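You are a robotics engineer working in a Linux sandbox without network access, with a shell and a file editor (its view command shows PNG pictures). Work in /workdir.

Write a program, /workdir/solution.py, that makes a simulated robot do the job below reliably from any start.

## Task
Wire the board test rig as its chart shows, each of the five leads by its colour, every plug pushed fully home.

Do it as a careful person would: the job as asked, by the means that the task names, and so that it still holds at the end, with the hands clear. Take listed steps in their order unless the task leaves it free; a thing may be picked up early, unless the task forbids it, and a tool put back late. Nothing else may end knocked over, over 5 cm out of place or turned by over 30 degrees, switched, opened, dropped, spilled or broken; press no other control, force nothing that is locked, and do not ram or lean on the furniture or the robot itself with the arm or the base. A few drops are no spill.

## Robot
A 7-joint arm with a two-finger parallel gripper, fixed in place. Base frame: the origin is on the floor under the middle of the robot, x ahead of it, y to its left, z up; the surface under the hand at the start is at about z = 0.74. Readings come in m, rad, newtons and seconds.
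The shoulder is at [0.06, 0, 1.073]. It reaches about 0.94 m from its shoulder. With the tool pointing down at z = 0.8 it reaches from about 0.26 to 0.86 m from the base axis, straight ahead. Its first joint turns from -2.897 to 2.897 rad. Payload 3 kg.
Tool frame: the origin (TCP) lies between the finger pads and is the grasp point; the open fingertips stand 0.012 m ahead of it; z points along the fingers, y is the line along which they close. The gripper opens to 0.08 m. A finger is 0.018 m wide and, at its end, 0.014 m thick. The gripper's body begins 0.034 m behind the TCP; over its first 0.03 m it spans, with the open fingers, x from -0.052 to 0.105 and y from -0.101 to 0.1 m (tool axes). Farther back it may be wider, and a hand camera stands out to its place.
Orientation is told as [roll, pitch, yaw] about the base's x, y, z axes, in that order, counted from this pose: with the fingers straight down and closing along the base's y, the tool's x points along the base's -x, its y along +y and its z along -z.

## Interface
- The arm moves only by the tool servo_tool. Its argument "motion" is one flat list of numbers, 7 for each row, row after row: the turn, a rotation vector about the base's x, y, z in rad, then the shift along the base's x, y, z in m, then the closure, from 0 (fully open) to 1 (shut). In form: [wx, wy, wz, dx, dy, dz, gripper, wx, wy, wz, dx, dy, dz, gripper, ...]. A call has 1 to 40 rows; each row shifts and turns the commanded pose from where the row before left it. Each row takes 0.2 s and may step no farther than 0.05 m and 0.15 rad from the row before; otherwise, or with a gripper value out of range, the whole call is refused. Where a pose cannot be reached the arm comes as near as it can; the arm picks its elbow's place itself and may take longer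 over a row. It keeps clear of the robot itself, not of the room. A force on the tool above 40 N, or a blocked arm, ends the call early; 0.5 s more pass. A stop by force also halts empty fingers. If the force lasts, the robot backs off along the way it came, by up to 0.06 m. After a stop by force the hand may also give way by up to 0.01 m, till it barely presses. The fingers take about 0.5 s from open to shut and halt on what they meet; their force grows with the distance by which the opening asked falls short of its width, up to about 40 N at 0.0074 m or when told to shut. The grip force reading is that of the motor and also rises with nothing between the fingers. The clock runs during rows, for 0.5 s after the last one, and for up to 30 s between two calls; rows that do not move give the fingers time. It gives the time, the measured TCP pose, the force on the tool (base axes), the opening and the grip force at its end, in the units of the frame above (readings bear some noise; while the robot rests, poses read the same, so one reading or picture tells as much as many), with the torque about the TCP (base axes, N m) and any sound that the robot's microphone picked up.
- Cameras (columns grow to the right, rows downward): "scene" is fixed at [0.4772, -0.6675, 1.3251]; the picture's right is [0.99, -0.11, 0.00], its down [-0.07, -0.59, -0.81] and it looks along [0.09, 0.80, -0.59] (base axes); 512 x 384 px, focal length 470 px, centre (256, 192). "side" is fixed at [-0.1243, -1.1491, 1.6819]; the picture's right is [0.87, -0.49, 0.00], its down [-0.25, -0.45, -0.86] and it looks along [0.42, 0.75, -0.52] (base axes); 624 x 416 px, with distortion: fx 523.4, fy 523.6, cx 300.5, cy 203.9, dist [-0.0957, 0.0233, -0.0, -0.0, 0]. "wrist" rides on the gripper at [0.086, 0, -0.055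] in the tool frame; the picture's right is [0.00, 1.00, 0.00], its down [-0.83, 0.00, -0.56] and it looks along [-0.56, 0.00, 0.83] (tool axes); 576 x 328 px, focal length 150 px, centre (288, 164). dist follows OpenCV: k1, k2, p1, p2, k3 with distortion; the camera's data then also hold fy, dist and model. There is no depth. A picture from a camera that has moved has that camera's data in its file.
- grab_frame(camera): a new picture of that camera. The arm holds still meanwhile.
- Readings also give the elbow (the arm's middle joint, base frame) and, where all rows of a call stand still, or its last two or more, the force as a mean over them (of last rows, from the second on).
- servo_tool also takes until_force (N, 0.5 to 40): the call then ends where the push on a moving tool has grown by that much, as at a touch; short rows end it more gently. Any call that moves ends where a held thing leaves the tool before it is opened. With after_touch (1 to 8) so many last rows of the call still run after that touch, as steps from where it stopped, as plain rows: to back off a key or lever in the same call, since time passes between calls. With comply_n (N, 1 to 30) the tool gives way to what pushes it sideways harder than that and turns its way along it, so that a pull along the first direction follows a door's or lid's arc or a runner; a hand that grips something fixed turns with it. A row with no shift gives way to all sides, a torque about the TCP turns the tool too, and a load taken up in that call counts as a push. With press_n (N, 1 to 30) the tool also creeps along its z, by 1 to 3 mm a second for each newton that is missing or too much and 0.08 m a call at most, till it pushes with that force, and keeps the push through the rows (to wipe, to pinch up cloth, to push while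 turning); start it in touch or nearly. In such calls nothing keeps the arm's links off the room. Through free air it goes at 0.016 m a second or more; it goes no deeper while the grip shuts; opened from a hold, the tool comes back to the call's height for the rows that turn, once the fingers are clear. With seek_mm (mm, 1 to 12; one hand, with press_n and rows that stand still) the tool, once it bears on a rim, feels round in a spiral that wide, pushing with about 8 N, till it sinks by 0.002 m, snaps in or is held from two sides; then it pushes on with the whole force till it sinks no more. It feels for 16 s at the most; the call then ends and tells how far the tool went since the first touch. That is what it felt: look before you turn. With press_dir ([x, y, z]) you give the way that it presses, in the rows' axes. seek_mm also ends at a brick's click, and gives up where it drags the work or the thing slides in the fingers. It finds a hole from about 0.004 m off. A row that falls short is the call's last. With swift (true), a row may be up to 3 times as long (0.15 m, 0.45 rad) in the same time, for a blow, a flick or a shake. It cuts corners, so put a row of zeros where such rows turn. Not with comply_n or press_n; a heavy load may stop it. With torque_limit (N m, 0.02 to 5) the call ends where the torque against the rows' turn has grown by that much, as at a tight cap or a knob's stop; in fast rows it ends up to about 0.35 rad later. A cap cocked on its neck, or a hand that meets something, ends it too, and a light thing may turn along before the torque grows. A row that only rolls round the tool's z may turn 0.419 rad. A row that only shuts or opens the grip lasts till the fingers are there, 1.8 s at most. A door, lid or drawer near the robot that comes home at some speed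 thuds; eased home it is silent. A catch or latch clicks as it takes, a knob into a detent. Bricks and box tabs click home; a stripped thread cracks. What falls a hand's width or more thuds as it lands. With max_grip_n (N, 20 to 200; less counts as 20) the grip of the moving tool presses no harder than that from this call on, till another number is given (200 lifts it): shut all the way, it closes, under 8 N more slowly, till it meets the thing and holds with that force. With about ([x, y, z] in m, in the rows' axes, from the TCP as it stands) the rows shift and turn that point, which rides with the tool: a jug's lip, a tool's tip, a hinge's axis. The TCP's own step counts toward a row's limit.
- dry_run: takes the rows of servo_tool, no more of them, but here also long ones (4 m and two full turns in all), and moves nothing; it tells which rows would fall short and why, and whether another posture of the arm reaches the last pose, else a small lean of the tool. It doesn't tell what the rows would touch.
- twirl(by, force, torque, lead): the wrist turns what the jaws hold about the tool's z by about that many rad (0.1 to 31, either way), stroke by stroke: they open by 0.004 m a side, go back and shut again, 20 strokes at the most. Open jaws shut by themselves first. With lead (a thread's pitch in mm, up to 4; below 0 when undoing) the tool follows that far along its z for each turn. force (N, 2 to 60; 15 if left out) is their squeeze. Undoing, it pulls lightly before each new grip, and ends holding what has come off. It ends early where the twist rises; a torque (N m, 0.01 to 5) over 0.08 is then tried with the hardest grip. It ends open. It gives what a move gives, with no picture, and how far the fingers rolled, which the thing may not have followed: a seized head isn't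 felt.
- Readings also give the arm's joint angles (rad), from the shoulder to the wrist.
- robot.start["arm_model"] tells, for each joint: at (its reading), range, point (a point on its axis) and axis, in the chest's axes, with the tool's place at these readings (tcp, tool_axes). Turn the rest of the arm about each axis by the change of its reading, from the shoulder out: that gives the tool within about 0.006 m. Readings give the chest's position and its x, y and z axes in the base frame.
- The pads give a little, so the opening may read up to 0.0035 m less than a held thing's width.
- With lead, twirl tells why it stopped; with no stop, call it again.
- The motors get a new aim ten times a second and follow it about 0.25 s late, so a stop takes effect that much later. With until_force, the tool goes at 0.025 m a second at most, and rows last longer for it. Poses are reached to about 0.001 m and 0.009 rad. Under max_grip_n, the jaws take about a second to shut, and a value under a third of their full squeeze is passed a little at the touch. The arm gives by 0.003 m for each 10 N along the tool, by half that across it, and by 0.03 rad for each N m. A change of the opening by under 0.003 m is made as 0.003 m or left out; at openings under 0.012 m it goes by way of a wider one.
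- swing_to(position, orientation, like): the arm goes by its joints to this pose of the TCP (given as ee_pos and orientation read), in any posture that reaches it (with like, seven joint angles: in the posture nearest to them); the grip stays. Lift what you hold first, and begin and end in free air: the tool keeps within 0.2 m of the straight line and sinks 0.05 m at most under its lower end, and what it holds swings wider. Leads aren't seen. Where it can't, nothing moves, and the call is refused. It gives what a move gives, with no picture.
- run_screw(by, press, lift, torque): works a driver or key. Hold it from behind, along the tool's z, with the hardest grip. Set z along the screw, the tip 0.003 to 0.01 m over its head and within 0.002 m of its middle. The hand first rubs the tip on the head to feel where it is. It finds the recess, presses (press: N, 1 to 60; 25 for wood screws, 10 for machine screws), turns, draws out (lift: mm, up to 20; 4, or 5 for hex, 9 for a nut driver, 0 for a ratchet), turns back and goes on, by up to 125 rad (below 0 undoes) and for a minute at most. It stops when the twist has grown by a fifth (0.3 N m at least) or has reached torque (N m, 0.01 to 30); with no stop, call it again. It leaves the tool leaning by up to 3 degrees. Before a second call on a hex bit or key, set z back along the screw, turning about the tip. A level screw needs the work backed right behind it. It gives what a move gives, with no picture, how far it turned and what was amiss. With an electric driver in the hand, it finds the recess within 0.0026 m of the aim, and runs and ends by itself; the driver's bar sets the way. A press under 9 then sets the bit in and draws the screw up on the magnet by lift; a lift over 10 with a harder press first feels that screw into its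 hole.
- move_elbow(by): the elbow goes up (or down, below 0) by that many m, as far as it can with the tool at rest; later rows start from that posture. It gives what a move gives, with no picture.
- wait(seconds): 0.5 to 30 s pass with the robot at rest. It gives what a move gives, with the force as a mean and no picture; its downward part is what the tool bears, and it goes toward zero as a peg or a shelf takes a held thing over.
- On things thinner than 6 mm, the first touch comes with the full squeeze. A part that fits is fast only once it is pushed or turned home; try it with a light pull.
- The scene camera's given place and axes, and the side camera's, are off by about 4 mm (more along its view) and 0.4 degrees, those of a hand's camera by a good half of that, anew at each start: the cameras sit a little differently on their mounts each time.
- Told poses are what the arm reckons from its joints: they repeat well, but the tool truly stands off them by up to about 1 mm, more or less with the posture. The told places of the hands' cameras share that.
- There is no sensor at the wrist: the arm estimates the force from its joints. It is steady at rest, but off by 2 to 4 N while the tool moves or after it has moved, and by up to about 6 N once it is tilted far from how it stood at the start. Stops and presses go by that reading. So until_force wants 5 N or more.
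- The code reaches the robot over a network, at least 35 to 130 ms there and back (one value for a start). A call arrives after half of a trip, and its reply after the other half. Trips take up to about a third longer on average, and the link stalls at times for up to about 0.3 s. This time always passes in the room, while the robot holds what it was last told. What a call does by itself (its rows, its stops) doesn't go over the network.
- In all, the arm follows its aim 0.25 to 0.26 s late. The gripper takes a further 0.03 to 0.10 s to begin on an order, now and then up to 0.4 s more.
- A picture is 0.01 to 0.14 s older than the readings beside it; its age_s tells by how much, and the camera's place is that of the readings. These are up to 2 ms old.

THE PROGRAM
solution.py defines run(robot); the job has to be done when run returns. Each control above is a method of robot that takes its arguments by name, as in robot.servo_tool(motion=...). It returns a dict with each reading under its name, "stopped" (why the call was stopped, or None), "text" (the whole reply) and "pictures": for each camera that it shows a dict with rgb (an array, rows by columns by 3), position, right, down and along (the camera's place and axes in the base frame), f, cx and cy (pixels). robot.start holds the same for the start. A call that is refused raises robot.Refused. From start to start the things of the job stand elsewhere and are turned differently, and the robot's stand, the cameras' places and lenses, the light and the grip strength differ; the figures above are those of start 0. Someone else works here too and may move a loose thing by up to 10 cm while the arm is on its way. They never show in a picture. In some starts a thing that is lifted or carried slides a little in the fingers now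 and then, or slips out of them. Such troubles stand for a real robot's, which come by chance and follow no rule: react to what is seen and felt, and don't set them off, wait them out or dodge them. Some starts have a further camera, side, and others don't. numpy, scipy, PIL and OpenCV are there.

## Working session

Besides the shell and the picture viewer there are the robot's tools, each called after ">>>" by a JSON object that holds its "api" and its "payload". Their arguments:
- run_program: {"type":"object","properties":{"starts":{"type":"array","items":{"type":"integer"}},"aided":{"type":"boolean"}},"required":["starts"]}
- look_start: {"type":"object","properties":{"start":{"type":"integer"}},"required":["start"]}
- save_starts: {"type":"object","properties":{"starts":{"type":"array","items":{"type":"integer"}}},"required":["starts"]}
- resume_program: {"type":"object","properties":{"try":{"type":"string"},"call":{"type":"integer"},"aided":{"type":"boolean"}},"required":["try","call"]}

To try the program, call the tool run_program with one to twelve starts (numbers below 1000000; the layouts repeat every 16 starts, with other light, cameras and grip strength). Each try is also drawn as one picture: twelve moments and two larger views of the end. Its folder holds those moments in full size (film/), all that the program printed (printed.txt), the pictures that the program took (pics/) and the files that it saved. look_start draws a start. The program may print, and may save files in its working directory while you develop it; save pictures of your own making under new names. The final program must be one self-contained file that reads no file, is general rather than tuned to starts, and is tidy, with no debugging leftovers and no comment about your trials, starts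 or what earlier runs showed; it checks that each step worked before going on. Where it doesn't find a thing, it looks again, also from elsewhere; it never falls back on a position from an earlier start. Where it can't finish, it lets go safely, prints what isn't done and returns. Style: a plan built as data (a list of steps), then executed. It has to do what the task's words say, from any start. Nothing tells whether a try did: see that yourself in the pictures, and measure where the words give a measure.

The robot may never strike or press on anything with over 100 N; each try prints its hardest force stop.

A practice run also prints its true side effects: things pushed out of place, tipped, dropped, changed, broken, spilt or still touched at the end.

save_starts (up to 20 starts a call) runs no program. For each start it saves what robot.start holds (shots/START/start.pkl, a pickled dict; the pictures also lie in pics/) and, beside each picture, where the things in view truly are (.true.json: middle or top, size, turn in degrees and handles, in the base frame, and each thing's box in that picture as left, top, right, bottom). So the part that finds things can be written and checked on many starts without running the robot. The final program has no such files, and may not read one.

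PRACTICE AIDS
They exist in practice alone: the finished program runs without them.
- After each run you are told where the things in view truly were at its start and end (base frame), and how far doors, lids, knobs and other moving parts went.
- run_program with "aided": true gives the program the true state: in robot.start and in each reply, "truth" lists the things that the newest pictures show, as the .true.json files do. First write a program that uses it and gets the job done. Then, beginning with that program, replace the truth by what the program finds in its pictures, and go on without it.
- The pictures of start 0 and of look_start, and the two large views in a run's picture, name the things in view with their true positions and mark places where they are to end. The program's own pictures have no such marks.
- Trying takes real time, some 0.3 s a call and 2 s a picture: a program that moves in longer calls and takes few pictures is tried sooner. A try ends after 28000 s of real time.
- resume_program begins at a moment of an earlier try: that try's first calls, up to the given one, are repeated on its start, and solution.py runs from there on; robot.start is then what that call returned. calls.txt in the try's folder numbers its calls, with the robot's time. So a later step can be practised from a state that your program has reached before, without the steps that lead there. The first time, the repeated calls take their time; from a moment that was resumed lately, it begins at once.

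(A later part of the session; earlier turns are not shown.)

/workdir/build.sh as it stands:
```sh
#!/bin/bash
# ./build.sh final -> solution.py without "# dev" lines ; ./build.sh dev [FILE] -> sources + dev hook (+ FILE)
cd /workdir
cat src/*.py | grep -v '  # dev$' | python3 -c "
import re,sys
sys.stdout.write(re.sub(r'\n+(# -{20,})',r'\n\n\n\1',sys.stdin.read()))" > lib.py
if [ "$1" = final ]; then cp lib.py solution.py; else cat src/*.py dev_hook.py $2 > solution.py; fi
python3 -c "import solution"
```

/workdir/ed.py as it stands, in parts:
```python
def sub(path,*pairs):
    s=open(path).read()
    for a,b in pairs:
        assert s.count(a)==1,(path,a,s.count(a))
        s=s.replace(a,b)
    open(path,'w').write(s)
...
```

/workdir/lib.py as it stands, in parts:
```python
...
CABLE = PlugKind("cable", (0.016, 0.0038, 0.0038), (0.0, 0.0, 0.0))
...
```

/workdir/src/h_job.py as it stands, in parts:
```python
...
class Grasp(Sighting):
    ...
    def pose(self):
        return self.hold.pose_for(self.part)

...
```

```bash
cd /workdir && cat src/h_job*
```

```text
# ---------------------------------------------------------------- handling plugs

TIP_GAP = 0.0012
OVER_CABLES = 0.0045
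HOVER = 0.04
SNAG_FORCE = 14
PROBES = sorted(((1.6 * column, 1.8 * row + 0.9 * (column % 2)) for column in range(-2, 3) for row in range(-3, 3)),
                key=lambda probe: math.hypot(1.7 * probe[0], probe[1] + 0.4))[:18]


def fingertip_drop(tilt):
    """How far the fingers reach below the grasp point."""
    return 0.012 * math.cos(tilt) + 0.009 * abs(math.sin(tilt))


def fingertips(pose):
    """The height of the fingers' lowest edge."""
    return pose.point[2] - fingertip_drop(pose.tilt)


def wrist_twist(pose):
    """How far the wrist is turned from the middle of its range."""
    return abs(pose.yaw - bearing(pose.point) - rad(45))


def hold_on(kind, slope, back, tip_gap=TIP_GAP):
    """The hold (degrees, mm) that takes a lying plug with the fingertips tip_gap over the bench."""
    tilt = rad(min(slope, 180 - slope))
    return Hold.of(rad(slope), back * MM, fingertip_drop(tilt) + tip_gap - kind.body[2] / 2)


def working_holds(kind):
    """Holds in which a plug can be pushed home, the best first."""
    if kind.name == "banana":
        return [hold_on(kind, 47, back) for back in (20, 24)]
    return [hold_on(kind, slope, back) for back in (15, 19) for slope in (180, 165)]


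def shifting_holds(kind):
    """Holds that serve to lay a plug, or a piece of cable, elsewhere."""
    if kind == CABLE:
        return [hold_on(kind, slope, 8, -0.003) for slope in (180, 0)]
    return ([hold_on(kind, slope, back) for back in (14, 21, 6) for slope in (180, 0, 20, 160)]
            + [hold_on(kind, slope, back, OVER_CABLES) for back in (14, 19, 7) for slope in (180, 0)])


def as_felt(part, kinds, opening):
    """The plug of one of these kinds that fits the fingers' opening, or None. A banana plug may be held on edge."""
    for kind in kinds if part.kind != CABLE else ():
        flat = Plug.about(kind, part.middle, part.yaw, part.dip)
        if abs(opening - flat.width) < 0.0008:
            return flat
        on_edge = replace(flat, roll=math.pi / 4)
        if kind.name == "banana" and flat.width < opening < on_edge.width + 0.0005:
            return on_edge
    return None


def standing_off(seat, gap):
    """The plug drawn back from its seat until its tip is gap before the socket."""
    return seat.shifted(-seat.axes[:, 0] * (seat.kind.pin[0] + gap))


def approach_gap(end):
    return 0.03 if INSTRUMENTS[end[0]].size[2] > 60 else 0.015


@dataclass(frozen=True)
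class Grasp(Sighting):
    """A hold on a part of a lead that was seen."""
    hold: Hold = None

    @property
    def pose(self):
        return self.hold.pose_for(self.part)

    @property
    def cargo(self):
        return cargo_points(self.hold, self.part.kind)

    @property
    def frees(self):
        """Whether the lead's end can be drawn out from under another lead by this grasp."""
        return 0 < self.covered < self.behind - 0.015


class Planner:
    """Chooses grasps, ways and places that the hand has room for and the arm can reach."""

    def __init__(self, arm, room, eyes):
        self.arm, self.room, self.eyes = arm, room, eyes
        self.tried, self.parked = [], []

    def fits(self, grasp):
        return min(self.room.clearance(grasp.pose.shifted(UP * rise), grasp.jaws) for rise in (0, HOVER)) > 0.003

    def is_cornered(self, seen):
        """Whether the plug lies so hard by an instrument that the hand has little or no room to take it."""
        holds = working_holds if self.room.gap(seen.part.middle) < 0.045 else shifting_holds
        return not any(self.fits(Grasp(**vars(seen), hold=hold)) for hold in holds(seen.part.kind))

    def times_tried(self, grasp):
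        """How often the fingers have gone for this lead at this very spot."""
        return sum(other.lead == grasp.lead and np.linalg.norm(other.pose.point - grasp.pose.point) < 0.006
                   for other in self.tried)

    def way_to(self, grasp):
        hover = grasp.pose.shifted(UP * HOVER)
        return find_way(self.arm, self.room, hover, grasp.jaws, 0.15, after=[grasp.pose])

    def seats_for(self, end, hold, roll):
        """Poses for the plug in its socket that leave the hand room, the best first."""
        upright = self.room.seat(end).dip > 0
        rated = []
        for swivel in np.radians((0, 15, -15, 30, -30, 45, -45, 60, -60) if upright else (0,)):
            seat = replace(self.room.seat(end, swivel), roll=roll)
            gap = min(self.room.clearance(hold.pose_for(plug), seat.width + 0.005)
                      for plug in (seat, standing_off(seat, 0.01)))
            if gap > -0.001:
                rated.append((min(gap, 0.004) - 0.002 * abs(swivel), seat))
        return [seat for _, seat in sorted(rated, key=lambda pair: -pair[0])]

    def carry(self, grasp, end, before=()):
        """A seat and the way to it, from the last of the poses before or else from where the tool is; or None."""
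        start, hold = before[-1] if before else self.arm.aim, grasp.hold
        for seat in self.seats_for(end, hold, grasp.part.roll):
            goal = hold.pose_for(standing_off(seat, approach_gap(end)))
            over_others = np.linalg.norm(goal.point - start.point) > 0.25 and grasp.lead.length > 0.4 and seat.dip > 0
            way = find_way(self.arm, self.room, goal, seat.width, 0.16 if over_others else 0.04, grasp.cargo,
                           before, [hold.pose_for(seat.shifted(seat.axes[:, 0] * 0.012))])
            if way:
                return seat, way
        return None

    def working_grasp(self, plugs, ends):
        """A grasp in which a plug can be both picked up and pushed home in one of the sockets, or None."""
        for seen, end in itertools.product(plugs, ends):
            if seen.part.kind != self.room.seat(end).kind or seen.score < (0.82 if seen.part.dip > 0.1 else SURE):
                continue
            for hold in working_holds(seen.part.kind):
                grasp = Grasp(**vars(seen), hold=hold)
                print('      try', self.fits(grasp), self.eyes.in_fingers_way(grasp), self.times_tried(grasp))  # dev
                if self.fits(grasp) and self.eyes.in_fingers_way(grasp) < 10 and self.times_tried(grasp) < 2:
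                    way = self.way_to(grasp)
                    if way and self.carry(grasp, end, way + [grasp.pose]):
                        return grasp
        return None

    def shifting_grasp(self, plugs):
        """The grasp, on a plug or else on its cable, that meets the least of other leads and lifts none; or None."""
        rated = []
        for seen in plugs + [piece for seen in plugs for piece in self.eyes.cable_behind(seen)]:
            for rank, hold in enumerate(shifting_holds(seen.part.kind)):
                grasp = Grasp(**vars(seen), hold=hold)
                if self.fits(grasp):
                    twist = max(0.0, wrist_twist(grasp.pose) - rad(90))
                    cost = self.eyes.in_fingers_way(grasp) + 0.6 * rank + 5 * twist + 80 * self.times_tried(grasp)
                    cost += 200 * (any(plug.covered for plug in plugs) and not grasp.frees)
                    cost += 40 + 400 * seen.behind if seen.part.kind == CABLE else 70 * (seen.score < SURE)
                    cost += 15 * abs(seen.skew) + 30 * seen.tangled - 100 * min(self.room.gap(seen.part.middle), 0.12)
                    rated.append((cost, grasp))
        for cost, grasp in sorted(rated, key=lambda pair: pair[0]):
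            if not self.eyes.is_fenced_in(grasp) and self.way_to(grasp):
                print('    shift grasp', grasp.part.kind.name, round(grasp.behind, 3), 'skew', round(grasp.skew, 1), 'cov', round(grasp.covered, 3), round(cost), round(math.degrees(grasp.hold.slope)), grasp.hold.shoulder * 1000)  # dev
                return grasp
        return None

    def is_handy(self, place):
        """Whether a plug that is laid there can be picked up for its socket, even if its cable turns it a little."""
        for by in np.radians((0, -35, 35)):
            pose = working_holds(place.kind)[0].pose_for(Plug.about(place.kind, place.middle, place.yaw + by))
            outward = math.cos(pose.yaw - bearing(pose.point)) * math.sin(pose.tilt)
            wrist = np.linalg.norm(pose.point[:2]) - 0.2 * outward
            if not (wrist_twist(pose) < rad(150) and 0.42 < wrist < 0.78
                    and self.room.gap(pose.point + HAND_BODY @ pose.axes.T) > 0.02):
                return False
        return True

    def parking_places(self, grasp, near, urge):
        """Poses on the free bench for the held part that leave its plug handy, the best first.

        Urge weighs the distance from near against that from where the part lay.
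        A cable turns its plug to point away from the lead's other end, and a plug trails behind a dragged cable.
        """
        part, trailing = grasp.part, np.clip(grasp.behind - 0.015, 0.0, 0.11)
        anchors = [self.room.seated[end].point(-0.06) for end in grasp.lead.ends if end in self.room.seated]
        used = [place for lead, place in self.parked if lead == grasp.lead]
        reach = grasp.lead.length - max(grasp.behind, 0.025) - 0.075
        grid, rated = (range(-300, -80, 30), range(-510, 331, 30)), []
        for (depth, left), crowding in zip(itertools.product(*grid), self.eyes.crowding(grasp, *grid).ravel()):
            middle = self.room.row.point((depth, left, 0)) + UP * part.kind.body[2] / 2
            remote = 0.7 * (np.linalg.norm(middle - part.middle) + urge * np.linalg.norm(middle - near)) + 2 * crowding
            remote += 2 * grasp.frees * max(0.0, grasp.covered + 0.05 - (part.middle - middle) @ heading(part.yaw))
            remote += 2 * (part.kind == CABLE and not grasp.frees) * max(0.0, grasp.behind + 0.07 + depth * MM)
            remote += 0.2 * sum(np.linalg.norm(middle - place) < 0.05 for place in used)
            for swing in np.radians(range(-150, 181, 30)):
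                yaw = part.yaw + swing
                if all(np.linalg.norm(middle - heading(yaw) * 0.05 - anchor) < reach for anchor in anchors):
                    strain = 0.04 * sum(abs(wrap(bearing(middle - anchor) - yaw)) for anchor in anchors)
                    strain += 0.06 * abs(swing) + trailing * abs(wrap(bearing(part.middle - middle) - yaw))
                    rated.append((remote + strain, middle, yaw))
        for _, middle, yaw in sorted(rated, key=lambda entry: entry[0]):
            plug = Plug.about(part.kind, middle + heading(yaw) * trailing, yaw)
            if self.is_handy(plug) and self.eyes.bench_free(plug, part):
                yield Plug.about(part.kind, middle, yaw)

    def way_to_park(self, grasp, near, urge):
        """The way on which the held part is laid down on a free place of the bench."""
        for place in itertools.islice(self.parking_places(grasp, near, urge), 60):
            goal = replace(grasp.hold.pose_for(place), yaw=grasp.pose.yaw + place.yaw - grasp.part.yaw)
            goal = goal.shifted(UP * max(0.0, self.room.table + TIP_GAP - fingertips(goal)))
            if self.room.clearance(goal, replace(grasp, skew=0.0).jaws) > 0.003:
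                over, floor = goal.shifted(UP * 0.01), 0.0 if grasp.frees else 0.05
                way = find_way(self.arm, self.room, over, self.arm.opening, floor, grasp.cargo, after=[goal])
                if way:
                    print('    aside', ((place.middle - self.room.row.foot) @ self.room.row.axes * 1000).round(), round(math.degrees(place.yaw - grasp.part.yaw)))  # dev
                    self.parked.append((grasp.lead, place.middle))
                    return way + [goal]
        raise Trouble("there is no free place to lay the plug")

    def way_to_spread(self, grasp):
        """The way on which a lead, held by one plug, is lifted clear and then trailed across the free bench."""
        arm, row, lefts = self.arm, self.room.row, range(-330, 211, 30)
        crowding = self.eyes.crowding(grasp, (-250, -200, -150), lefts).mean(axis=0)
        here = (arm.point - row.foot) @ row.axes[:, 1] / MM
        spans = sorted((crowding[min(first, last):max(first, last) + 1].mean() + 1e-4 * abs(lefts[first] - here),
                        lefts[first], lefts[last])
                       for first, last in itertools.permutations(range(len(lefts)), 2) if abs(first - last) == 6)
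        tilt, height = grasp.hold.pose_for(replace(grasp.part, dip=0.0)).tilt, min(grasp.lead.length, 0.42) / MM
        for _, first, last in spans:
            top = Pose(row.point((-220, first, height)), arm.aim.yaw, tilt)
            low = replace(top, point=row.point((-220, last, 90)))
            way = find_way(arm, self.room, top, arm.opening, 0.0, grasp.cargo, after=[low])
            if way:
                print('    spread', first, last)  # dev
                return way + [low]
        raise Trouble("there is no way to lift the lead")


class Wiring:
    """The steps of the job, and the skills that they are made of."""

    def __init__(self, robot):
        self.arm = Arm(robot)
        self.room = self.eyes = self.planner = self.held = None
        self.verified, self.strained = set(), set()
        self.fruitless_picks = 0

    def plugs_in(self):
        return len(self.room.seated) if self.room else 0

    def seated_ends(self, lead):
        return [end for end in lead.ends if end in self.room.seated]

    def note_strain(self):
        """After a stop by force, note the plugs that may have been pulled at: those near, and the held lead's."""
        if self.room and self.arm.stopped:
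            self.strained.update(end for end, seat in self.room.seated.items()
                                 if np.linalg.norm(seat.middle - self.arm.point) < 0.2
                                 or self.held and end in self.held.lead.ends)

    def lower_beside(self, goal, tip_gap):
        """Bring the open fingers down to goal. Gives whether they got there without meeting anything."""
        arm, table = self.arm, self.room.table
        goal = goal.shifted(UP * max(0.0, table + tip_gap - fingertips(goal)))
        arm.go(goal.shifted(UP * HOVER))
        arm.go(goal.shifted(UP * 0.015), step=0.01)
        arm.settle(goal.shifted(UP * 0.008))
        if fingertips(goal) < table + 0.003:
            for _ in range(2):
                arm.move(goal.shifted(-UP * 0.006), step=0.0012, until_force=5)
                print('    touch', round((fingertips(arm.pose) - table) * 1000, 1))  # dev
                free = fingertips(arm.pose) < table + 0.0025
                if free:
                    break
            arm.settle(goal.at_height(arm.point[2] + tip_gap - 0.0004))
        else:
            free = arm.move(goal, step=0.002, until_force=6)
            arm.settle(goal if free else goal.at_height(arm.point[2] + 0.001))
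        return free

    def pick_up(self, grasp):
        """Grip the part and note how it sits in the fingers. Gives whether it is a plug that is held squarely."""
< truncated lines 286-310 >
...      """Take the held part along the way; a snag or a slip ends it."""
        arm = self.arm
        arrived = arm.move(*way, step=0.015, swing=0.08, until_force=SNAG_FORCE)
        if not arm.is_holding():
            raise Trouble("the plug slipped out of the fingers")
        if not arrived:
            raise Trouble("the lead snagged" if arm.stopped else "the arm fell short of its goal")

    def let_go(self, retreat):
        self.arm.grip(self.arm.opening + 0.006)
        self.held = None
        self.arm.go(self.arm.aim.shifted(retreat * 0.03), step=0.008)
        self.arm.go(self.arm.aim.shifted(retreat * 0.03 + UP * 0.02), step=0.015)

    def lay_down(self, near, urge=0.4):
        """Lay the held part on the bench, so that its plug can be taken for its socket."""
        *way, goal = self.planner.way_to_park(self.held, near, urge)
        self.carry(way)
        self.arm.move(goal, step=0.004, until_force=6)
        self.let_go(UP)

    def press_in(self, seat, hold, limit):
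        """Push the plug along the socket's axis with up to limit (N), and ease off again.

        Gives how far the plug then stands out from its seat.
        """
        arm, along = self.arm, seat.axes[:, 0]
        home, idle = hold.pose_for(seat).point, arm.force
        log = []  # dev
        force = 0.0
        for _ in range(25):
            arm.nudge(along * np.clip((limit + 2 - force) / 3000, 0.0007, 0.003))
            short, force = (home - arm.point) @ along, (idle - arm.force) @ along
            log.append(f'{short * 1000:.1f}:{force:.0f}' + '!' * ('out of reach' in arm.robot.last['text']))  # dev
            on_rim = seat.kind.name == "banana" and force > 9 and short > 0.0115
            if on_rim or force > limit or short < -0.004 or arm.stopped:
                break
        print('    push', ' '.join(log), '| side', ((arm.point - home) @ seat.axes * 1000).round(1)[1:], ((arm.force - idle) @ seat.axes).round()[1:])  # dev
        arm.ease_off(force)
        return short

    def feel_in(self, seat, hold):
        """Feel for the socket and push the pin into it. Gives how far the plug still stands out."""
        for left, above in PROBES:
            trial = seat.shifted(seat.axes @ (0.0, left * MM, above * MM))
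            self.arm.settle(hold.pose_for(standing_off(trial, 0.003)))
            short = self.press_in(trial, hold, 21)
            if seat.kind.pin[0] - short > min(seat.kind.pin[0] - 0.002, 0.0065):
                return short
            self.arm.go(hold.pose_for(standing_off(trial, 0.003)), step=0.005)
        self.arm.go(hold.pose_for(standing_off(seat, 0.012)), step=0.005)
        raise Trouble("the plug did not go in")

    def push_home(self, end, seat, hold, short):
        """With the fingers round a plug whose pin is in its socket, take hold anew and push till it goes no farther."""
        arm, along = self.arm, seat.axes[:, 0]
        self.held = None
        self.room.seated.pop(end, None)
        for _ in range(5):
            before = max(short, 0.0)
            plug = seat.shifted(-along * before)
            arm.grip(seat.width + 0.005)
            arm.go(arm.aim.shifted(along * ((hold.pose_for(plug).point - arm.point) @ along - 0.003)), step=0.005)
            arm.grip(0.0)
            if not arm.is_holding():
                self.strained.update(LEAD_IN[end].ends)
                raise Trouble("the plug is not in its socket")
            gripped = hold.as_gripped(arm, plug)
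            short = self.press_in(seat, gripped, 26)
            if before - max(short, 0.0) < 0.0008 and short > -0.002:
                break
        if short > 0.003:
            arm.go(gripped.pose_for(standing_off(seat, 0.012)), step=0.004)
            self.held = Grasp(LEAD_IN[end], seat, hold=gripped)
            raise Trouble("the plug stuck on its way in")
        self.room.seated[end] = seat
        self.strained.discard(end)
        self.fruitless_picks = 0
        self.let_go(-arm.axes[:, 2])

    def insert(self, ends):
        """Take the held plug to one of these sockets and push it home. Gives whether there was a way to one."""
        lead, hold = self.held.lead, self.held.hold
        for end in ends:
            carry = self.room.seat(end).kind == self.held.part.kind and self.planner.carry(self.held, end)
            if carry:
                seat, way = carry
                self.carry(way)
                self.arm.robot.tag = 'hand ' + lead.name; self.arm.look()  # dev
                self.arm.robot.note(lead, hold.plug_at(self.arm.pose, seat.kind), f'in hand {self.arm.opening} {end[1]} sw {math.degrees(wrap(2 * (seat.yaw - self.room.row.yaw)) / 2):.0f}')  # dev
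                self.push_home(end, seat, hold, self.feel_in(seat, hold))
                return True
        return False

    def return_to(self, end):
        """Bring the open fingers round the plug that should be in this socket. Gives its seat and the hold."""
        arm, room = self.arm, self.room
        before = room.seated.pop(end)
        hold = working_holds(before.kind)[0]
        seats = self.planner.seats_for(end, hold, before.roll)
        room.seated[end] = before
        arm.width = before.width + 0.005
        for seat in sorted(seats, key=lambda seat: abs(wrap(seat.yaw - before.yaw))):
            goal = hold.pose_for(seat.shifted(-seat.axes[:, 0] * 0.003))
            way = find_way(arm, room, goal.shifted(-goal.axes[:, 2] * 0.04), arm.width, 0.15, after=[goal])
            if way:
                arm.go(*way)
                arm.go(goal, step=0.003, until_force=12)
                return seat, hold
        raise Trouble("there is no way to the plug")

    def unplug(self, end):
        """Draw the plug out of this socket and keep hold of it."""
        arm = self.arm
        seat, hold = self.return_to(end)
        del self.room.seated[end]
        arm.grip(0.0)
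        if not arm.is_holding():
            raise Trouble("the plug is not in its socket")
        self.held = Grasp(LEAD_IN[end], seat, hold=hold.as_gripped(arm, seat))
        arm.go(self.held.hold.pose_for(standing_off(seat, approach_gap(end))), step=0.004)

    def lay_out(self, lead):
        """Free a plug that is hidden, hemmed in or twisted: lift its lead by the other end and lay it out anew."""
        seated = self.seated_ends(lead)
        if not seated:
            raise Trouble("neither plug of the lead was found where the fingers can take it")
        self.fruitless_picks = 0
        self.unplug(seated[0])
        self.carry(self.planner.way_to_spread(self.held))
        self.held = replace(self.held, part=self.held.hold.plug_at(self.arm.aim, self.held.part.kind))
        self.lay_down(self.held.part.middle)

    def find(self, lead):
        if self.arm.is_wound_up():
            self.stand_clear()
        return self.eyes.find(lead)

    def shift_loose_plugs(self, lead, is_astray, place, urge):
        """While a loose plug of the lead is astray, lay it near this place (mm, in the row's axes)."""
        while len(self.seated_ends(lead)) < 2 and self.fruitless_picks < 4:
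            grasp = self.planner.shifting_grasp([seen for seen in self.find(lead) if is_astray(seen.part.middle)])
            if not grasp:
                break
            self.pick_up(grasp)
            self.lay_down(self.room.row.point(place), urge)

    def in_front_of(self, point):
        return self.room.row.point((-130, (point - self.room.row.foot) @ self.room.row.axes[:, 1] / MM, 0))

    def back_off(self):
        """Draw the hand a little away from whatever it is near, on the freest way."""
        arm, out = self.arm, -self.room.row.axes[:, 0]

        def freedom(direction):
            return sum(min(0.008, self.room.clearance(arm.aim.shifted(direction * by), arm.width))
                       for by in (0.01, 0.02, 0.03, 0.04))

        directions = sorted((-arm.axes[:, 2], UP, unit(UP + out), unit(0.3 * UP + out)), key=freedom, reverse=True)
        goals = [Pose(arm.aim.point + direction * 0.04, arm.aim.yaw + swing, arm.aim.tilt + lean)
                 for direction in directions for swing, lean in ((0, 0), (0, 0.2), (0, -0.2), (0.3, 0), (-0.3, 0))]
        arm.move(next((goal for goal in goals if arm.can_reach(goal)), goals[0]), step=0.008, until_force=12)

    def recover(self):
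        """Lay whatever is held back near its place, and take the open hand up and back to its first posture."""
        arm = self.arm
        self.note_strain()
        if self.held and arm.is_holding():
            try:
                self.lay_down(self.held.part.middle)
            except Trouble:
                arm.move(arm.aim.at_height(self.room.table + fingertip_drop(arm.aim.tilt) + 0.004), until_force=8)
        self.held = None
        arm.grip(max(arm.opening + 0.006, 0.016))
        if self.room:
            self.back_off()
        self.stand_clear()

    # the steps that a plan is made of

    def survey(self):
        if not self.room:
            self.room = survey(self.arm)
            self.eyes = Eyes(self.arm, self.room)
            self.planner = Planner(self.arm, self.room, self.eyes)
            _pk.dump(({n:(p.foot,p.yaw) for n,p in self.room.placements.items()},self.arm.mount),open('rig.pkl','wb'))  # dev
            print('RIG', self.room.row.foot, round(math.degrees(self.room.row.yaw), 1))  # dev

    def connect(self, colour, *which):
        """Push the lead's loose plugs home in these of its two sockets; two alike go in this order."""
        lead, shifts = CHART[colour], 0
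        for moves in itertools.count():
            open_ends = [lead.ends[k] for k in which if lead.ends[k] not in self.room.seated]
            ends = list({self.room.seat(end).kind: end for end in reversed(open_ends)}.values())[::-1]
            if not ends:
                return
            if moves == 12:
                raise Trouble("the plug does not stay where it can be taken")
            plugs = self.find(lead)
            cornered = [seen for seen in plugs if self.planner.is_cornered(seen)]
            first = self.planner.shifting_grasp(cornered) if shifts < 2 else None
            free = not first and (shifts > 1 or not any(seen.covered for seen in plugs))
            single = [seen for seen in plugs if shifts > 3 or not seen.tangled]
            if len(single) < len(plugs): print('    TANGLED')  # dev
            working = self.planner.working_grasp(single, ends) if free else None
            grasp = first or working or (shifts < 5 and self.planner.shifting_grasp(plugs))
            if not grasp or self.fruitless_picks > 6 and self.seated_ends(lead):
                self.lay_out(lead)
                shifts = 0
            elif self.pick_up(grasp) and working and self.insert(ends):
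                shifts = 0
            else:
                self.lay_down(self.in_front_of(self.room.seat(ends[0]).shoulder))
                shifts += 1

    def connect_last(self, colour):
        """Finish the lead that is strung across other sockets, once all the other plugs are in."""
        if all(len(self.seated_ends(other)) == 2 for other in all_but(CHART[colour])):
            self.connect(colour, 0, 1)

    def draw_out(self, colour, gap, place):
        """Take the lead's loose plugs a gap (m) away from the instruments, where other leads are going to hang."""
        self.shift_loose_plugs(CHART[colour], lambda point: self.room.gap(point) < gap, place, urge=0.8)

    def set_aside(self, colour, place):
        """Lay the lead's loose plug near this place, out of the other leads' way."""
        near = self.room.row.point(place)
        self.shift_loose_plugs(CHART[colour], lambda point: np.linalg.norm(point - near) > 0.13, place, urge=2.5)

    def inspect(self, instrument):
        """Look at the plugs in an instrument's sockets. Push again those that were pulled at or are not seen home."""
        self.verified = {end for end in self.verified if end[0] != instrument}
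        for upright in (False, True):
            ends = [end for end, seat in self.room.seated.items() if (end[0], seat.dip > 0) == (instrument, upright)]
            doubtful = self.eyes.doubtful(ends) if ends else []
            for end in [end for end in ends if end in doubtful or end in self.strained]:
                self.strained.discard(end)
                self.push_home(end, *self.return_to(end), 0.0)
            self.verified.update(ends)

    def stand_clear(self):
        """Take the hand up and away from the rig, into the posture in which the arm began.

        Where the joints allow no straight way, the hand works itself up into free air and swings from there.
        """
        arm = self.arm
        for free_air in (0.3, 0.25, 0.22, 0.2, 0.18, 0.16, 0.13, 0.1):
            way = find_way(arm, self.room, REST, arm.width, 0.2) if self.room else [REST]
            if way and arm.move(*way):
                arm.swing_to(REST)
                return
            if not way and arm.point[2] > TABLE_Z + free_air and arm.swing_to(REST):
                return
            self.note_strain()
            if self.room:
                self.back_off()


# ---------------------------------------------------------------- the plan

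REST = Pose(np.array([0.48, 0.0, 1.02]), 0.0)
ATTEMPTS, ROUNDS = 4, 6
INSPECTION = [("inspect", instrument) for instrument in ("hub", "tester", "board", "meter", "supply")]
PLAN = [
    ("survey",),
    ("connect", "black", 0),
    ("draw_out", "black", 0.07, (-130, -50, 0)),
    ("connect", "red", 0, 1),
    ("set_aside", "black", (-220, 90, 0)),
    ("connect", "yellow", 1, 0),
    ("draw_out", "white", 0.11, (-190, -340, 0)),
    ("connect", "blue", 0, 1),
    ("connect", "white", 0, 1),
    *INSPECTION,
    ("connect_last", "black"),
    *INSPECTION,
    ("stand_clear",),
]


def carry_out(job, step):
    """Do one step of the plan, starting it anew after a trouble."""
    name, *arguments = step
    job.fruitless_picks = 0
    for _ in range(ATTEMPTS):
        print(name, *arguments, job.arm.robot.last['clock'])  # dev
        try:
            return getattr(job, name)(*arguments)
        except (Trouble, job.arm.robot.Refused, ValueError) as trouble:
            print(f"Trouble in step {step}: {trouble}")
            job.recover()


def run(robot):
    robot = _Spy(robot)  # dev
    job = Wiring(robot)
    robot.w = job  # dev
    for rounds_left in reversed(range(ROUNDS)):
        for step in PLAN:
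            before = job.plugs_in()
            carry_out(job, step)
            if not job.room or (rounds_left and job.plugs_in() < before):
                job.verified.clear()
                break
        missing = [f"{lead.name} lead in {' '.join(end)}" for end, lead in LEAD_IN.items() if end not in job.verified]
        if not missing:
            break
    print("Not done: " + "; ".join(missing) if missing else "All ten plugs are home.")
    print('END', robot.last['clock'], '\n.' + ' ' * 2500 + '.')  # dev
```

```bash
cd /workdir && sed -n 284,312p src/h_job.py; cat src/g_eyes.py
```

```text
    def pick_up(self, grasp):
        """Grip the part and note how it sits in the fingers. Gives whether it is a plug that is held squarely."""
        arm, lead, part = self.arm, grasp.lead, grasp.part
        way = self.planner.way_to(grasp)
        if not way:
            raise Trouble("there is no way to the plug")
        self.planner.tried.append(grasp)
        arm.width = grasp.jaws + 0.004 * (part.middle[2] - self.room.table > part.kind.body[2] / 2 + 0.001)
        arm.go(*way)
        if part.kind != CABLE:
            part = self.eyes.confirm(grasp)
        self.fruitless_picks += 1
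        free = self.lower_beside(grasp.hold.pose_for(part), 0.0005 if part.kind == CABLE else TIP_GAP)
        if not free:
            self.planner.tried.append(grasp)
        if fingertips(arm.pose) > part.middle[2] + part.kind.body[2] / 2 - 0.002:
            raise Trouble("the fingers did not get down beside the plug")
        arm.grip(0.0)
        print('    grip', arm.opening, arm.robot.last['grip_force'])  # dev
        if not arm.is_holding():
            raise Trouble("the fingers closed on nothing")
        felt = as_felt(part, [self.room.seat(end).kind for end in lead.ends], arm.opening)
        self.held = replace(grasp, part=felt or part, hold=grasp.hold.as_gripped(arm, felt or part))
        return bool(free and felt)

    def carry(self, way):
        """Take the held part along the way; a snag or a slip ends it."""
        arm = self.arm
        arrived = arm.move(*way, step=0.015, swing=0.08, until_force=SNAG_FORCE)


# ---------------------------------------------------------------- looking over the bench

OVERVIEWS = (
    [((-80, left, 0), 0, 22) for left in (-390, -230, -70, 90)],
    [((depth, left, 0), side, 25) for left, side in ((-420, 40), (-220, -30), (-20, 30), (200, -30))
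     for depth in (-20, -230)])
SURE, LIKELY, FAINT = 0.66, 0.45, 0.3


@dataclass(frozen=True)
class Sighting:
    """A plug, or a piece of cable that lies behind (m) its plug, with the pictures that show it and how surely.

    Covered tells how much of the lead's end (m) would have to be drawn out from under another lead.
    A piece with a skew is given as it will lie once the closing fingers have turned it by that much.
    """
    lead: Lead
    part: Plug
    pictures: list = ()
    score: float = 0.0
    behind: float = 0.0
    covered: float = 0.0
    tangled: bool = False
    skew: float = 0.0

    @property
    def jaws(self):
        """How far the fingers have to be open to go round the part."""
        return max(self.part.kind.body[1] + 0.009, 0.016) + 0.015 * abs(self.skew)


class Eyes:
    """Finds plugs with the wrist camera, and remembers the newest pictures of the bench."""

    def __init__(self, arm, room):
        self.arm, self.room = arm, room
        self.wide = []

    def pictures(self, sights, distance, floor):
        """Pictures of (target, side, slant) in turn, as far as the arm can take them."""
        self.arm.width = FULL_OPENING
        views = [look_at(self.arm, self.room, target, self.room.row.yaw + rad(side), rad(slant), distance, floor)
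                 for target, side, slant in sights]
        return [Picture(view, self.room) for view in views if view]

    def look_closely(self, target):
        near = self.pictures([(target, -45, 30), (target, 0, 8), (target, 45, 30)], 0.2, 0.12)
        return near if len(near) > 1 else near + self.wide

    def is_loose(self, plug):
        """Whether this is neither a plug in its socket nor a socket's coloured ring."""
        sockets = [self.room.seat((name, socket)) for name, model in INSTRUMENTS.items() for socket in model.sockets]
        return (all(np.linalg.norm(plug.middle - seat.middle) > 0.014 for seat in self.room.seated.values())
                and all(np.linalg.norm(plug.middle - seat.shoulder) > 0.011 for seat in sockets))

    def read(self, pictures, lead, guess, kinds):
        plug = identify(pictures, lead, guess, kinds, self.room.table)
        return Sighting(lead, plug, pictures, sureness(pictures, lead, plug))

    def distinct(self, sightings, least):
        """The sightings that may be loose plugs, the surest first and each plug once."""
        kept = []
        for seen in sorted(sightings, key=lambda seen: -seen.score):
            if seen.score > least and self.is_loose(seen.part) and all(
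                    np.linalg.norm(seen.part.middle - other.part.middle) > 0.009 for other in kept):
                kept.append(seen)
        return kept

    def overview(self, lead, kind, sights, least):
        """Take new pictures of the whole bench. Gives the likeliest of the lead's plugs in them."""
        sights = [(self.room.row.point(place), side, slant) for place, side, slant in sights]
        if np.linalg.norm(sights[0][0] - self.arm.point) > np.linalg.norm(sights[-1][0] - self.arm.point):
            sights.reverse()
        pictures = self.pictures(sights, 0.28, 0.19)
        if len(pictures) < 2:
            raise Trouble("there is no way to look over the bench")
        self.wide = pictures
        sightings = [self.read(self.wide, lead, Plug.about(kind, middle, yaw), [kind])
                     for middle, yaw in thick_spots(self.wide, lead, self.room)]
        return [seen.part for seen in self.distinct(sightings, least)[:4]]

    def find(self, lead):
        """The lead's loose plugs, the nearest to the rig first. If none is seen for sure, the likeliest."""
        self.arm.robot.tag = 'find ' + lead.name  # dev
        kinds = [self.room.seat(end).kind for end in lead.ends if end not in self.room.seated]
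        found, sure, least = [], [], FAINT if len(kinds) == 2 else LIKELY
        for sights in OVERVIEWS:
            guesses = self.overview(lead, kinds[0], sights, least)
            while guesses and len(sure) < len(kinds):
                guesses.sort(key=lambda guess, first=guesses[0]: np.linalg.norm(guess.middle - first.middle) > 0.07)
                group = [guess for guess in guesses[:len(kinds) - len(sure)]
                         if np.linalg.norm(guess.middle - guesses[0].middle) <= 0.07]
                del guesses[:len(group)]
                near = self.look_closely(np.mean([guess.middle for guess in group], axis=0))
                found += [self.read(near, lead, guess, set(kinds)) for guess in group]
                for seen in found[-len(group):]: self.arm.robot.note(lead, seen.part, f'find {seen.score:.2f}')  # dev
                sure = self.distinct(found, SURE)
            if sure:
                break
        plugs = sorted(sure or self.distinct(found, least)[:1], key=lambda seen: self.room.gap(seen.part.middle))
        return [replace(seen, covered=covered_length(seen.pictures, lead, seen.part, self.trace(seen)),
                        tangled=self.is_tangled(seen)) for seen in plugs]

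    def trace(self, seen):
        return trace_cable(seen.pictures + self.wide, seen.lead, seen.part, 0.55 * seen.lead.length, self.room.table)

    def cable_behind(self, seen):
        """Pieces of cable that lead to this plug, to be pinched squarely or askew."""
        return [replace(seen, part=Plug.about(CABLE, piece.middle, piece.yaw + skew), skew=skew,
                        behind=along + seen.part.kind.body[0])
                for along, piece in cable_pieces(seen.pictures + self.wide, seen.lead, self.trace(seen))[::2]
                for skew in np.radians((0, 45, -45))]

    def confirm(self, seen):
        """Look at the plug from just above it. Gives its pose, if it still lies where it was seen."""
        self.arm.robot.tag = 'hover ' + seen.lead.name  # dev
        picture = Picture(self.arm.look(), self.room)
        alone = sureness([picture], seen.lead, seen.part)
        self.arm.robot.note(seen.lead, seen.part, f'hover {alone:.2f}')  # dev
        if Evidence([picture], seen.lead, seen.part).patches and alone < 0.55 * seen.score:
            raise Trouble("the plug is no longer where it was")
        return read_plug(Evidence([*seen.pictures, picture], seen.lead, seen.part), [seen.part], self.room.table)

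    def clutter(self, pictures, points, plug, leads=CHART.values()):
        """Which of the points (a 2-D array) all the pictures show as taken by these leads, this plug aside."""
        least, count = 1.0, 0
        for picture in pictures:
            view = picture.view
            shown = view.sample(picture.bench.astype(np.float32), points) > 0.7
            shown &= ~Box.around(plug).is_hit(view.place, points - view.place, 0.002)
            value = view.sample(picture.any_of(leads), points)
            least, count = np.minimum(least, np.where(shown, value, 1.0)), count + shown
        return (least > 0.45) & (count >= 2)

    def in_fingers_way(self, grasp):
        """How many square millimetres of other leads lie where the fingers would come down and close."""
        plug, pose = grasp.part, grasp.pose
        ahead, left = heading(pose.yaw), pose.axes[:, 1]
        corners = pose.point + np.array([(x, 0, z) for x in (-0.009, 0.009) for z in (0.012, -0.02)]) @ pose.axes.T
        lowest = corners[corners[:, 2].argmin()]
        lying = Plug.about(CABLE, plug.middle, plug.yaw - grasp.skew) if grasp.skew else plug
        beside = span(plug.kind.body[1] / 2 + 0.003, grasp.jaws / 2 + 0.015, MM)
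        area = 0
        for height in (0.002, 0.007, 0.014, 0.024):
            rise = self.room.table + height + 0.003 - lowest[2]
            if rise > 0:
                level = [(corner - pose.point) @ ahead for corner in corners if corner[2] < lowest[2] + rise]
                along = span(min(level) - min(rise, 0.005), max(level) + min(rise, 0.005), MM)
                origin = np.array([*pose.point[:2], self.room.table + height])
                points = plane(origin, ahead, left, along, np.concatenate([-beside, beside]))
                area = max(area, int(self.clutter(grasp.pictures, points, lying).sum()))
        return area

    def is_tangled(self, seen):
        """Whether more of the plug's own lead lies round its front, and might be lifted with it."""
        plug = seen.part
        (length, width, height), pin = plug.kind.body, plug.kind.pin[0]
        whole = replace(plug, shoulder=plug.point(pin), kind=replace(plug.kind, body=(length + pin, width, height)))
        ahead, beside = span(-0.7 * length, pin + 0.006, MM), span(-width / 2 - 0.009, width / 2 + 0.009, MM)
        planes = (plane(plug.shoulder + UP * rise, plug.axes[:, 0], heading(plug.yaw + math.pi / 2), ahead, beside)
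                  for rise in (-0.003, 0.002, 0.007))
        return any(self.clutter(seen.pictures, points, whole, [seen.lead]).sum() > 9 for points in planes)

    def is_fenced_in(self, seen):
        """Whether a finished lead hangs between the part and the open bench, where the fingers would hook it."""
        leads = [lead for lead in CHART.values() if all(end in self.room.seated for end in lead.ends)]
        foot = np.array([*seen.part.middle[:2], self.room.table])
        points = plane(foot, -self.room.row.axes[:, 0], UP, span(0.0, 0.14, 0.0015), span(0.02, 0.11, 0.0015))
        return bool(leads) and self.clutter(seen.pictures, points, seen.part, leads).sum() > 1

    def crowding(self, seen, depths, lefts):
        """For a grid of places (mm, in the row's axes), the share of the bench round them that other leads take."""
        row, cell = self.room.row, 2
        points = plane(row.foot + UP * 0.003, *row.axes.T[:2], span(-400, 0, cell) * MM, span(-600, 400, cell) * MM)
        taken = self.clutter(self.wide, points, seen.part, all_but(seen.lead))
        share = ndimage.gaussian_filter(taken.astype(float), 25 / cell)
        return share[np.ix_((np.array(depths) + 400) // cell, (np.array(lefts) + 600) // cell)]

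    def bench_free(self, place, plug):
        """Whether no lead, the given plug aside, lies round this place."""
        points = plane(place.middle * (1, 1, 0) + UP * (self.room.table + 0.003), place.axes[:, 0], place.axes[:, 1],
                       span(-0.026, 0.03, 0.002), span(-0.03, 0.03, 0.002))
        return self.clutter(self.wide, points, plug).sum() < 4

    def doubtful(self, ends):
        """Those of these neighbouring sockets in which the plug is not seen to be home."""
        self.arm.robot.tag = 'check ' + ends[0][0]  # dev
        upright = self.room.seated[ends[0]].dip > 0
        target = np.mean([self.room.seated[end].middle for end in ends], axis=0)
        doubtful, pictures = ends, []
        for sides in ((-30, 30), (0,)):
            if doubtful:
                pictures += self.pictures([(target, side, 62 if upright else 25) for side in sides], 0.17, 0.15)
                doubtful = [end for end in doubtful if not looks_home(pictures, LEAD_IN[end], self.room.seated[end])]
        return doubtful
```

```bash
cd /workdir && cat src/a_head.py src/d_arm.py; cat rep.sh; ls runs | tail -30
```

```text
"""Wire the board test rig as its chart shows.

The wrist camera finds the five instruments and their sockets, which also calibrates the camera.
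Each plug is then found, fitted in 3-D, picked up, pushed home by feel and checked by eye.
"""
import itertools
import math
from dataclasses import dataclass, replace
from functools import cached_property

import cv2
import numpy as np
from scipy import ndimage
from scipy.optimize import least_squares
from scipy.spatial.transform import Rotation

MM = 0.001
UP = np.array([0.0, 0.0, 1.0])
TABLE_Z = 0.74
rad = math.radians

# ---------------------------------------------------------------- what the things look like

GREY, WHITE, DARK, METAL = (150, 150, 150), (235, 235, 232), (40, 40, 42), (170, 170, 170)
RED, GREEN, ORANGE, BEIGE = (200, 50, 50), (50, 130, 70), (215, 115, 45), (175, 170, 152)


@dataclass(frozen=True)
class Socket:
    """A socket in its instrument's axes (mm): depth behind the front, left of the middle, height."""
    place: tuple
    kind: str
    on_top: bool = False
    colour: tuple = DARK


@dataclass(frozen=True)
class Instrument:
    """A box of size (depth, width, height) in mm, with its usual place (depth, left) beside the meter.

    Marks on its top are (near, far, right, left, colour); juts are boxes (low, high) that stand out from it.
    """
    size: tuple
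    colour: tuple
    row_place: tuple
    marks: tuple
    sockets: dict
    juts: tuple = ()


INSTRUMENTS = {
    "supply": Instrument(
        (150, 130, 110), BEIGE, (29, 150), ((50, 130, -42, 42, (130, 127, 114)),),
        {"-": Socket((0, 38, 26.2), "banana"), "GND": Socket((0, 0, 26.2), "banana", colour=GREEN),
         "+": Socket((0, -38, 26.2), "banana", colour=RED)},
        (((-15, -53, 55), (0, -31, 102)),)),
    "meter": Instrument(
        (158, 90, 37), ORANGE, (0, 0),
        ((6, 152, -41, 41, (75, 75, 80)), (118, 147, -34, 34, (170, 185, 155)), (59, 101, -21, 21, (50, 50, 52))),
        {"A": Socket((17, 29, 36.5), "banana", True, RED), "COM": Socket((17, 0, 36.5), "banana", True),
         "V": Socket((17, -29, 36.5), "banana", True, RED)},
        (((54, -26, 37), (106, 26, 52)),)),
    "board": Instrument(
        (110, 140, 28), (115, 117, 125), (9, -160),
        ((52, 102, -52, 52, (50, 85, 55)), (60, 92, 50, 64, WHITE), (60, 92, -64, -50, WHITE),
         (6, 14, -55, -29, WHITE)),
        {"BAT+": Socket((16, 48.2, 28.5), "banana", True, RED), "BAT-": Socket((16, 10, 28.5), "banana", True),
         "USB": Socket((0, -42, 13.3), "small")},
        (((50, -66, 28), (104, 66, 46)),)),
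    "tester": Instrument(
        (55, 92, 30), (60, 60, 62), (19, -325),
        ((27, 50, -29, 29, (35, 40, 55)), (7, 15, 9, 35, (190, 190, 190)), (7, 15, -29, -15, (190, 190, 190))),
        {"OUT": Socket((0, 22, 13.3), "wide"), "IN": Socket((0, -22, 13.3), "small")}),
    "hub": Instrument(
        (70, 84, 34), WHITE, (19, -445), (),
        {"5V": Socket((0, 20, 14.2), "wide"), "9V": Socket((0, -20, 14.2), "wide")}),
}
PORT_OPENINGS = {"wide": (12.8, 5.2), "small": (9.0, 3.0)}
CHART_BOX = (165, -520, 0), (330, 300, 280)


@dataclass(frozen=True)
class PlugKind:
    """Length, width and height (m) of a plug's body and of its pin."""
    name: str
    body: tuple
    pin: tuple


PLUG_KINDS = {kind.name: kind for kind in (
    PlugKind("banana", (0.028, 0.0111, 0.0111), (0.014, 0.004, 0.004)),
    PlugKind("wide", (0.025, 0.0151, 0.0083), (0.010, 0.012, 0.0045)),
    PlugKind("small", (0.024, 0.012, 0.0073), (0.007, 0.0083, 0.0025)))}
CABLE = PlugKind("cable", (0.016, 0.0038, 0.0038), (0.0, 0.0, 0.0))


@dataclass(frozen=True)
class Lead:
    """A lead's colour, its length (m), and the two sockets that the chart gives it."""
    name: str
    colour: tuple
    length: float
    ends: tuple


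CHART = {lead.name: lead for lead in (
    Lead("black", DARK, 0.52, (("supply", "-"), ("board", "BAT-"))),
    Lead("red", (173, 49, 45), 0.31, (("supply", "+"), ("meter", "A"))),
    Lead("yellow", (203, 165, 37), 0.34, (("meter", "COM"), ("board", "BAT+"))),
    Lead("blue", (58, 88, 157), 0.32, (("board", "USB"), ("tester", "OUT"))),
    Lead("white", WHITE, 0.32, (("tester", "IN"), ("hub", "5V"))))}
LEAD_IN = {end: lead for lead in CHART.values() for end in lead.ends}


# ---------------------------------------------------------------- the arm

FULL_OPENING = 0.08
GIVE = 0.0006


class Trouble(Exception):
    """A step did not work."""


class Arm:
    """Moves the tool through Poses and keeps the newest readings."""

    def __init__(self, robot):
        self.robot = robot
        self.mount = np.zeros(6)
        self.width = FULL_OPENING
        self.aim = Pose(np.zeros(3), 0.0)
        self.first_joints = [float(angle) for angle in robot.start["joint angles"]]
        self.read(robot.start)
        self.take_measured()

    def read(self, reply):
        self.point = np.array(reply["ee_pos"], float)
        self.axes = Rotation.from_euler("xyz", reply["orientation"]).as_matrix() @ FINGERS_DOWN
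        self.force = np.array(reply["force"], float)
        self.opening = reply["opening"]
        self.joints = reply["joint angles"]
        self.stopped = reply["stopped"]

    @property
    def pose(self):
        """The measured pose."""
        yaw = self.aim.yaw + wrap(bearing(self.axes[:, 1]) - math.pi / 2 - self.aim.yaw)
        fingers = self.axes[:, 2]
        return Pose(self.point, yaw, math.atan2(fingers @ heading(yaw), -fingers[2]))

    @property
    def closure(self):
        return min(1.0, max(0.0, 1 - self.width / FULL_OPENING))

    def take_measured(self):
        """Count the next rows from where the tool is."""
        self.aim, self.aim_axes = self.pose, self.axes

    def rows(self, poses):
        """The rows that lead from pose to pose."""
        rows, point, axes = [], self.aim.point, self.aim_axes
        for pose in poses:
            rows += [*turn_between(axes, pose.axes), *(pose.point - point), self.closure]
            point, axes = pose.point, pose.axes
        return [float(x) for x in rows]

    def steps(self, poses, step, swing):
        return [pose for start, end in zip((self.aim, *poses), poses) for pose in between(start, end, step, swing)]

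    def can_reach(self, *poses):
        """Whether the arm can follow this way from where it is."""
        try:
            reply = self.robot.dry_run(motion=self.rows(self.steps(poses, 0.4, 1.2)))
        except self.robot.Refused:
            return False
        return "fall short" not in reply["text"]

    def square_up(self):
        """Turn out any sideways lean that the tool has taken on."""
        lean = turn_between(self.aim_axes, self.aim.axes)
        if np.linalg.norm(lean) > 0.03:
            count = math.ceil(np.linalg.norm(lean) / 0.1)
            self.robot.servo_tool(motion=[float(x) for x in (*lean / count, 0, 0, 0, self.closure)] * count)
            self.aim_axes = self.aim.axes

    def move(self, *poses, step=0.03, swing=0.11, **options):
        """Go through the poses. Gives False if the arm stopped or fell short on the way."""
        self.square_up()
        way = self.steps(poses, step, swing)
        for first in range(0, len(way), 40):
            batch = way[first:first + 40]
            self.read(self.robot.servo_tool(motion=self.rows(batch), **options))
            self.aim, self.aim_axes = batch[-1], batch[-1].axes
            if self.stopped or self.is_off_aim():
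                if not self.stopped: print('    [short]', (self.point - self.aim.point) * 1000, self.force, self.robot.last['joint angles'], self.robot.last['text'][:14].strip())  # dev
                self.take_measured()
                return False
        return True

    def is_off_aim(self):
        return (np.linalg.norm(self.point - self.aim.point) > 0.005 + GIVE * np.linalg.norm(self.force)
                or np.linalg.norm(turn_between(self.axes, self.aim_axes)) > 0.08)

    def go(self, *poses, **options):
        if not self.move(*poses, **options):
            raise Trouble(self.stopped or "the arm fell short of its goal")

    def settle(self, goal):
        """Bring the measured pose to the goal."""
        self.go(goal, step=0.008, swing=0.05)
        for _ in range(3):
            if np.linalg.norm(self.point - goal.point) < 0.0004:
                break
            self.take_measured()
            self.go(goal)
        self.take_measured()

    def nudge(self, shift):
        """Shift the aim a little, however far the tool lags behind it."""
        aim = self.aim.shifted(shift)
        self.read(self.robot.servo_tool(motion=self.rows([aim])))
        self.aim, self.aim_axes = aim, aim.axes
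        if self.stopped:
            self.take_measured()

    def ease_off(self, load):
        """Take this load (N) off the tool and leave it where it is."""
        point, lag = self.point, self.aim.point - self.point
        self.nudge(-lag * min(1.0, (0.001 + GIVE * max(load, 0.0)) / (np.linalg.norm(lag) + 1e-9)))
        self.aim = replace(self.aim, point=point)

    def grip(self, width):
        self.width = width
        self.move(self.aim, self.aim, self.aim)

    def is_holding(self):
        return self.width == 0 and self.opening > 0.001

    def is_wound_up(self):
        """Whether the shoulder has turned far from where the hand is, or the forearm nearly to its end."""
        return abs(self.joints[0] - bearing(self.point)) > 1.1 or abs(self.joints[4]) > 2.4

    def swing_to(self, pose):
        """Go by the joints to this pose, in the posture nearest to the first. Gives whether the arm got there."""
        orientation = Rotation.from_matrix(pose.axes @ FINGERS_DOWN).as_euler("xyz")
        try:
            self.read(self.robot.swing_to(position=pose.point.tolist(), orientation=orientation.tolist(),
                                          like=self.first_joints))
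        except self.robot.Refused:
            return False
        self.aim = pose
        self.take_measured()
        return not self.stopped

    def look(self):
        self.move(self.aim)
        picture = self.robot.grab_frame(camera="wrist")["pictures"]["wrist"]
        return View(picture, self.mount, self.opening)

#!/bin/bash
# rep.sh RUNNUMBER : summary of each start
cd /workdir
for d in runs/$1_start*; do r=$(basename $d); echo "== $r $(grep -c 'aside \[' $d/printed.txt) asides; $(grep -h 'END' $d/printed.txt) $(grep -h 'Not done\|All ten' $d/printed.txt)"; python3 t_seat.py $r | sed 's/#[0-9]* [a-z]* [a-z]* //g'; grep "Trouble\|stop\]\|short\]\|Error" $d/printed.txt | cut -c1-160; grep "look " $d/printed.txt | awk '$4<0.5||$6>1.6'; done
027_start89
028_start77
028_start78
028_start86
028_start90
028_start91
029_start100
029_start101
029_start102
029_start103
029_start104
030_start105
030_start106
030_start107
030_start108
030_start109
031_start106
032_start108
033_start108
034_start108
035_start108
035_start116
035_start120
035_start122
035_start124
036_start114
036_start121
036_start123
036_start127
036_start140
```

```bash
cd /workdir && cat ed.py && python3 - <<'E'
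from ed import sub
sub('src/h_job.py',
('''        return sum(other.lead == grasp.lead and np.linalg.norm(other.pose.point - grasp.pose.point) < 0.006
                   for other in self.tried)''',
'''        radius = 0.025 if grasp.part.kind == CABLE else 0.006
        return sum(other.lead == grasp.lead and np.linalg.norm(other.pose.point - grasp.pose.point) < radius
                   for other in self.tried if (other.part.kind == CABLE) == (grasp.part.kind == CABLE))'''),
('''if shifts < 2 else None
''','''if shifts < 2 and self.fruitless_picks < 3 else None
'''))
E
./build.sh dev; grep -n "fruitless" src/h_job.py; tail -30 runs/036_start123/printed.txt | cut -c1-200
```

```text
def sub(path,*pairs):
    s=open(path).read()
    for a,b in pairs:
        assert s.count(a)==1,(path,a,s.count(a))
        s=s.replace(a,b)
    open(path,'w').write(s)
def cut(path,a,b):
    s=open(path).read(); i=s.index(a); j=s.index(b,i) if b else len(s); return s[i:j]
250:        self.fruitless_picks = 0
296:        self.fruitless_picks += 1
388:        self.fruitless_picks = 0
438:        self.fruitless_picks = 0
451:        while len(self.seated_ends(lead)) < 2 and self.fruitless_picks < 4:
511:            first = self.planner.shifting_grasp(cornered) if shifts < 2 and self.fruitless_picks < 3 else None
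517:            if not grasp or self.fruitless_picks > 6 and self.seated_ends(lead):
594:    job.fruitless_picks = 0
    grip 0.011 33.7
    aside [-210.   90.    6.] 0
    find 0.87 banana [-39, 39, 9] y-110 d18 r-4 #174 true-est [0.0, -0.2, 2.9] yaw 167 dip 14
    find 0.86 banana [-169, 32, 5] y-133 d0 r0 #177 true-est [0.7, 0.9, 0.6] yaw -179 dip 0
connect yellow 1 0 1243.5
    find 0.96 banana [-98, -161, 5] y66 d0 r0 #184 true-est [0.5, 0.3, 0.6] yaw 1 dip 0
    find 0.96 banana [-137, -144, 5] y66 d0 r0 #184 true-est [0.6, -0.2, 0.6] yaw 0 dip 0
      try True 0 0
    hover 0.87 banana [-98, -161, 5] y66 d0 r0 #185 true-est [0.5, 0.3, 0.6] yaw 1 dip 0
    touch 0.4
    grip 0.0114 34.3
    in hand 0.0114 BAT+ sw -0 banana [25, -110, 72] y180 d90 r0 #186 true-est [0.5, 0.2, 0.2] yaw -1 dip 90
    push 14.1:0 12.3:2 10.0:4 6.7:1 6.0:5 4.8:8 4.0:12 -0.2:9 -0.2:15 -0.2:18 -0.2:22 | side [ 0.1 -0.4] [-0.  5.]
    push -0.0:4 -0.0:10 -0.1:14 -0.1:20 -0.2:23 -0.2:27 | side [0.4 0.2] [-1.  9.]
    find 0.96 banana [-83, -159, 10] y164 d14 r8 #193 true-est [0.7, 0.4, 1.1] yaw 32 dip 12
      try True 0 0
    hover 0.95 banana [-83, -159, 10] y164 d14 r8 #194 true-est [0.7, 0.4, 1.1] yaw 32 dip 12
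    grip 0.0112 33.9
    in hand 0.011 COM sw 45 banana [17, 0, 79] y-135 d90 r0 #195 true-est [0.2, -0.5, -1.7] yaw 92 dip 87
    push 13.5:-2 11.0:-0 9.8:2 8.5:6 5.9:6 5.8:11 5.3:16 4.7:19 4.5:20 4.0:22 | side [0.2 0.1] [-3.  7.]
    push 3.9:5 3.8:10 2.8:15 -1.3:13 -1.3:19 -1.4:25 -1.4:27 | side [0.  0.1] [-7.  7.]
    push -0.1:6 -0.1:11 -0.3:16 -0.4:22 -0.4:26 -0.4:26 | side [ 0.  -0.1] [-6.  7.]
draw_out white 0.11 (-190, -340, 0) 1423.6
    find 0.89 small [-110, -330, 4] y66 d0 r0 #202 true-est [0.7, -0.4, 0.5] yaw -1 dip 0
    find 0.92 wide [-149, -313, 4] y66 d0 r0 #202 true-est [-0.2, 0.5, 0.0] yaw -0 dip 0
connect blue 0 1 1454.7
    find 0.95 small [-40, -259, 4] y82 d0 r0 #209 true-est [0.8, -0.2, 0.5] yaw 0 dip 0
    find 0.96 wide [-82, -254, 4] y82 d0 r0 #209 true-est [0.6, -0.1, 0.0] yaw -0 dip 0
      try True 0 0
    hover 0.93 small [-40, -259, 4] y82 d0 r0 #210 true-est [0.8, -0.2, 0.5] yaw 0 dip 0
```

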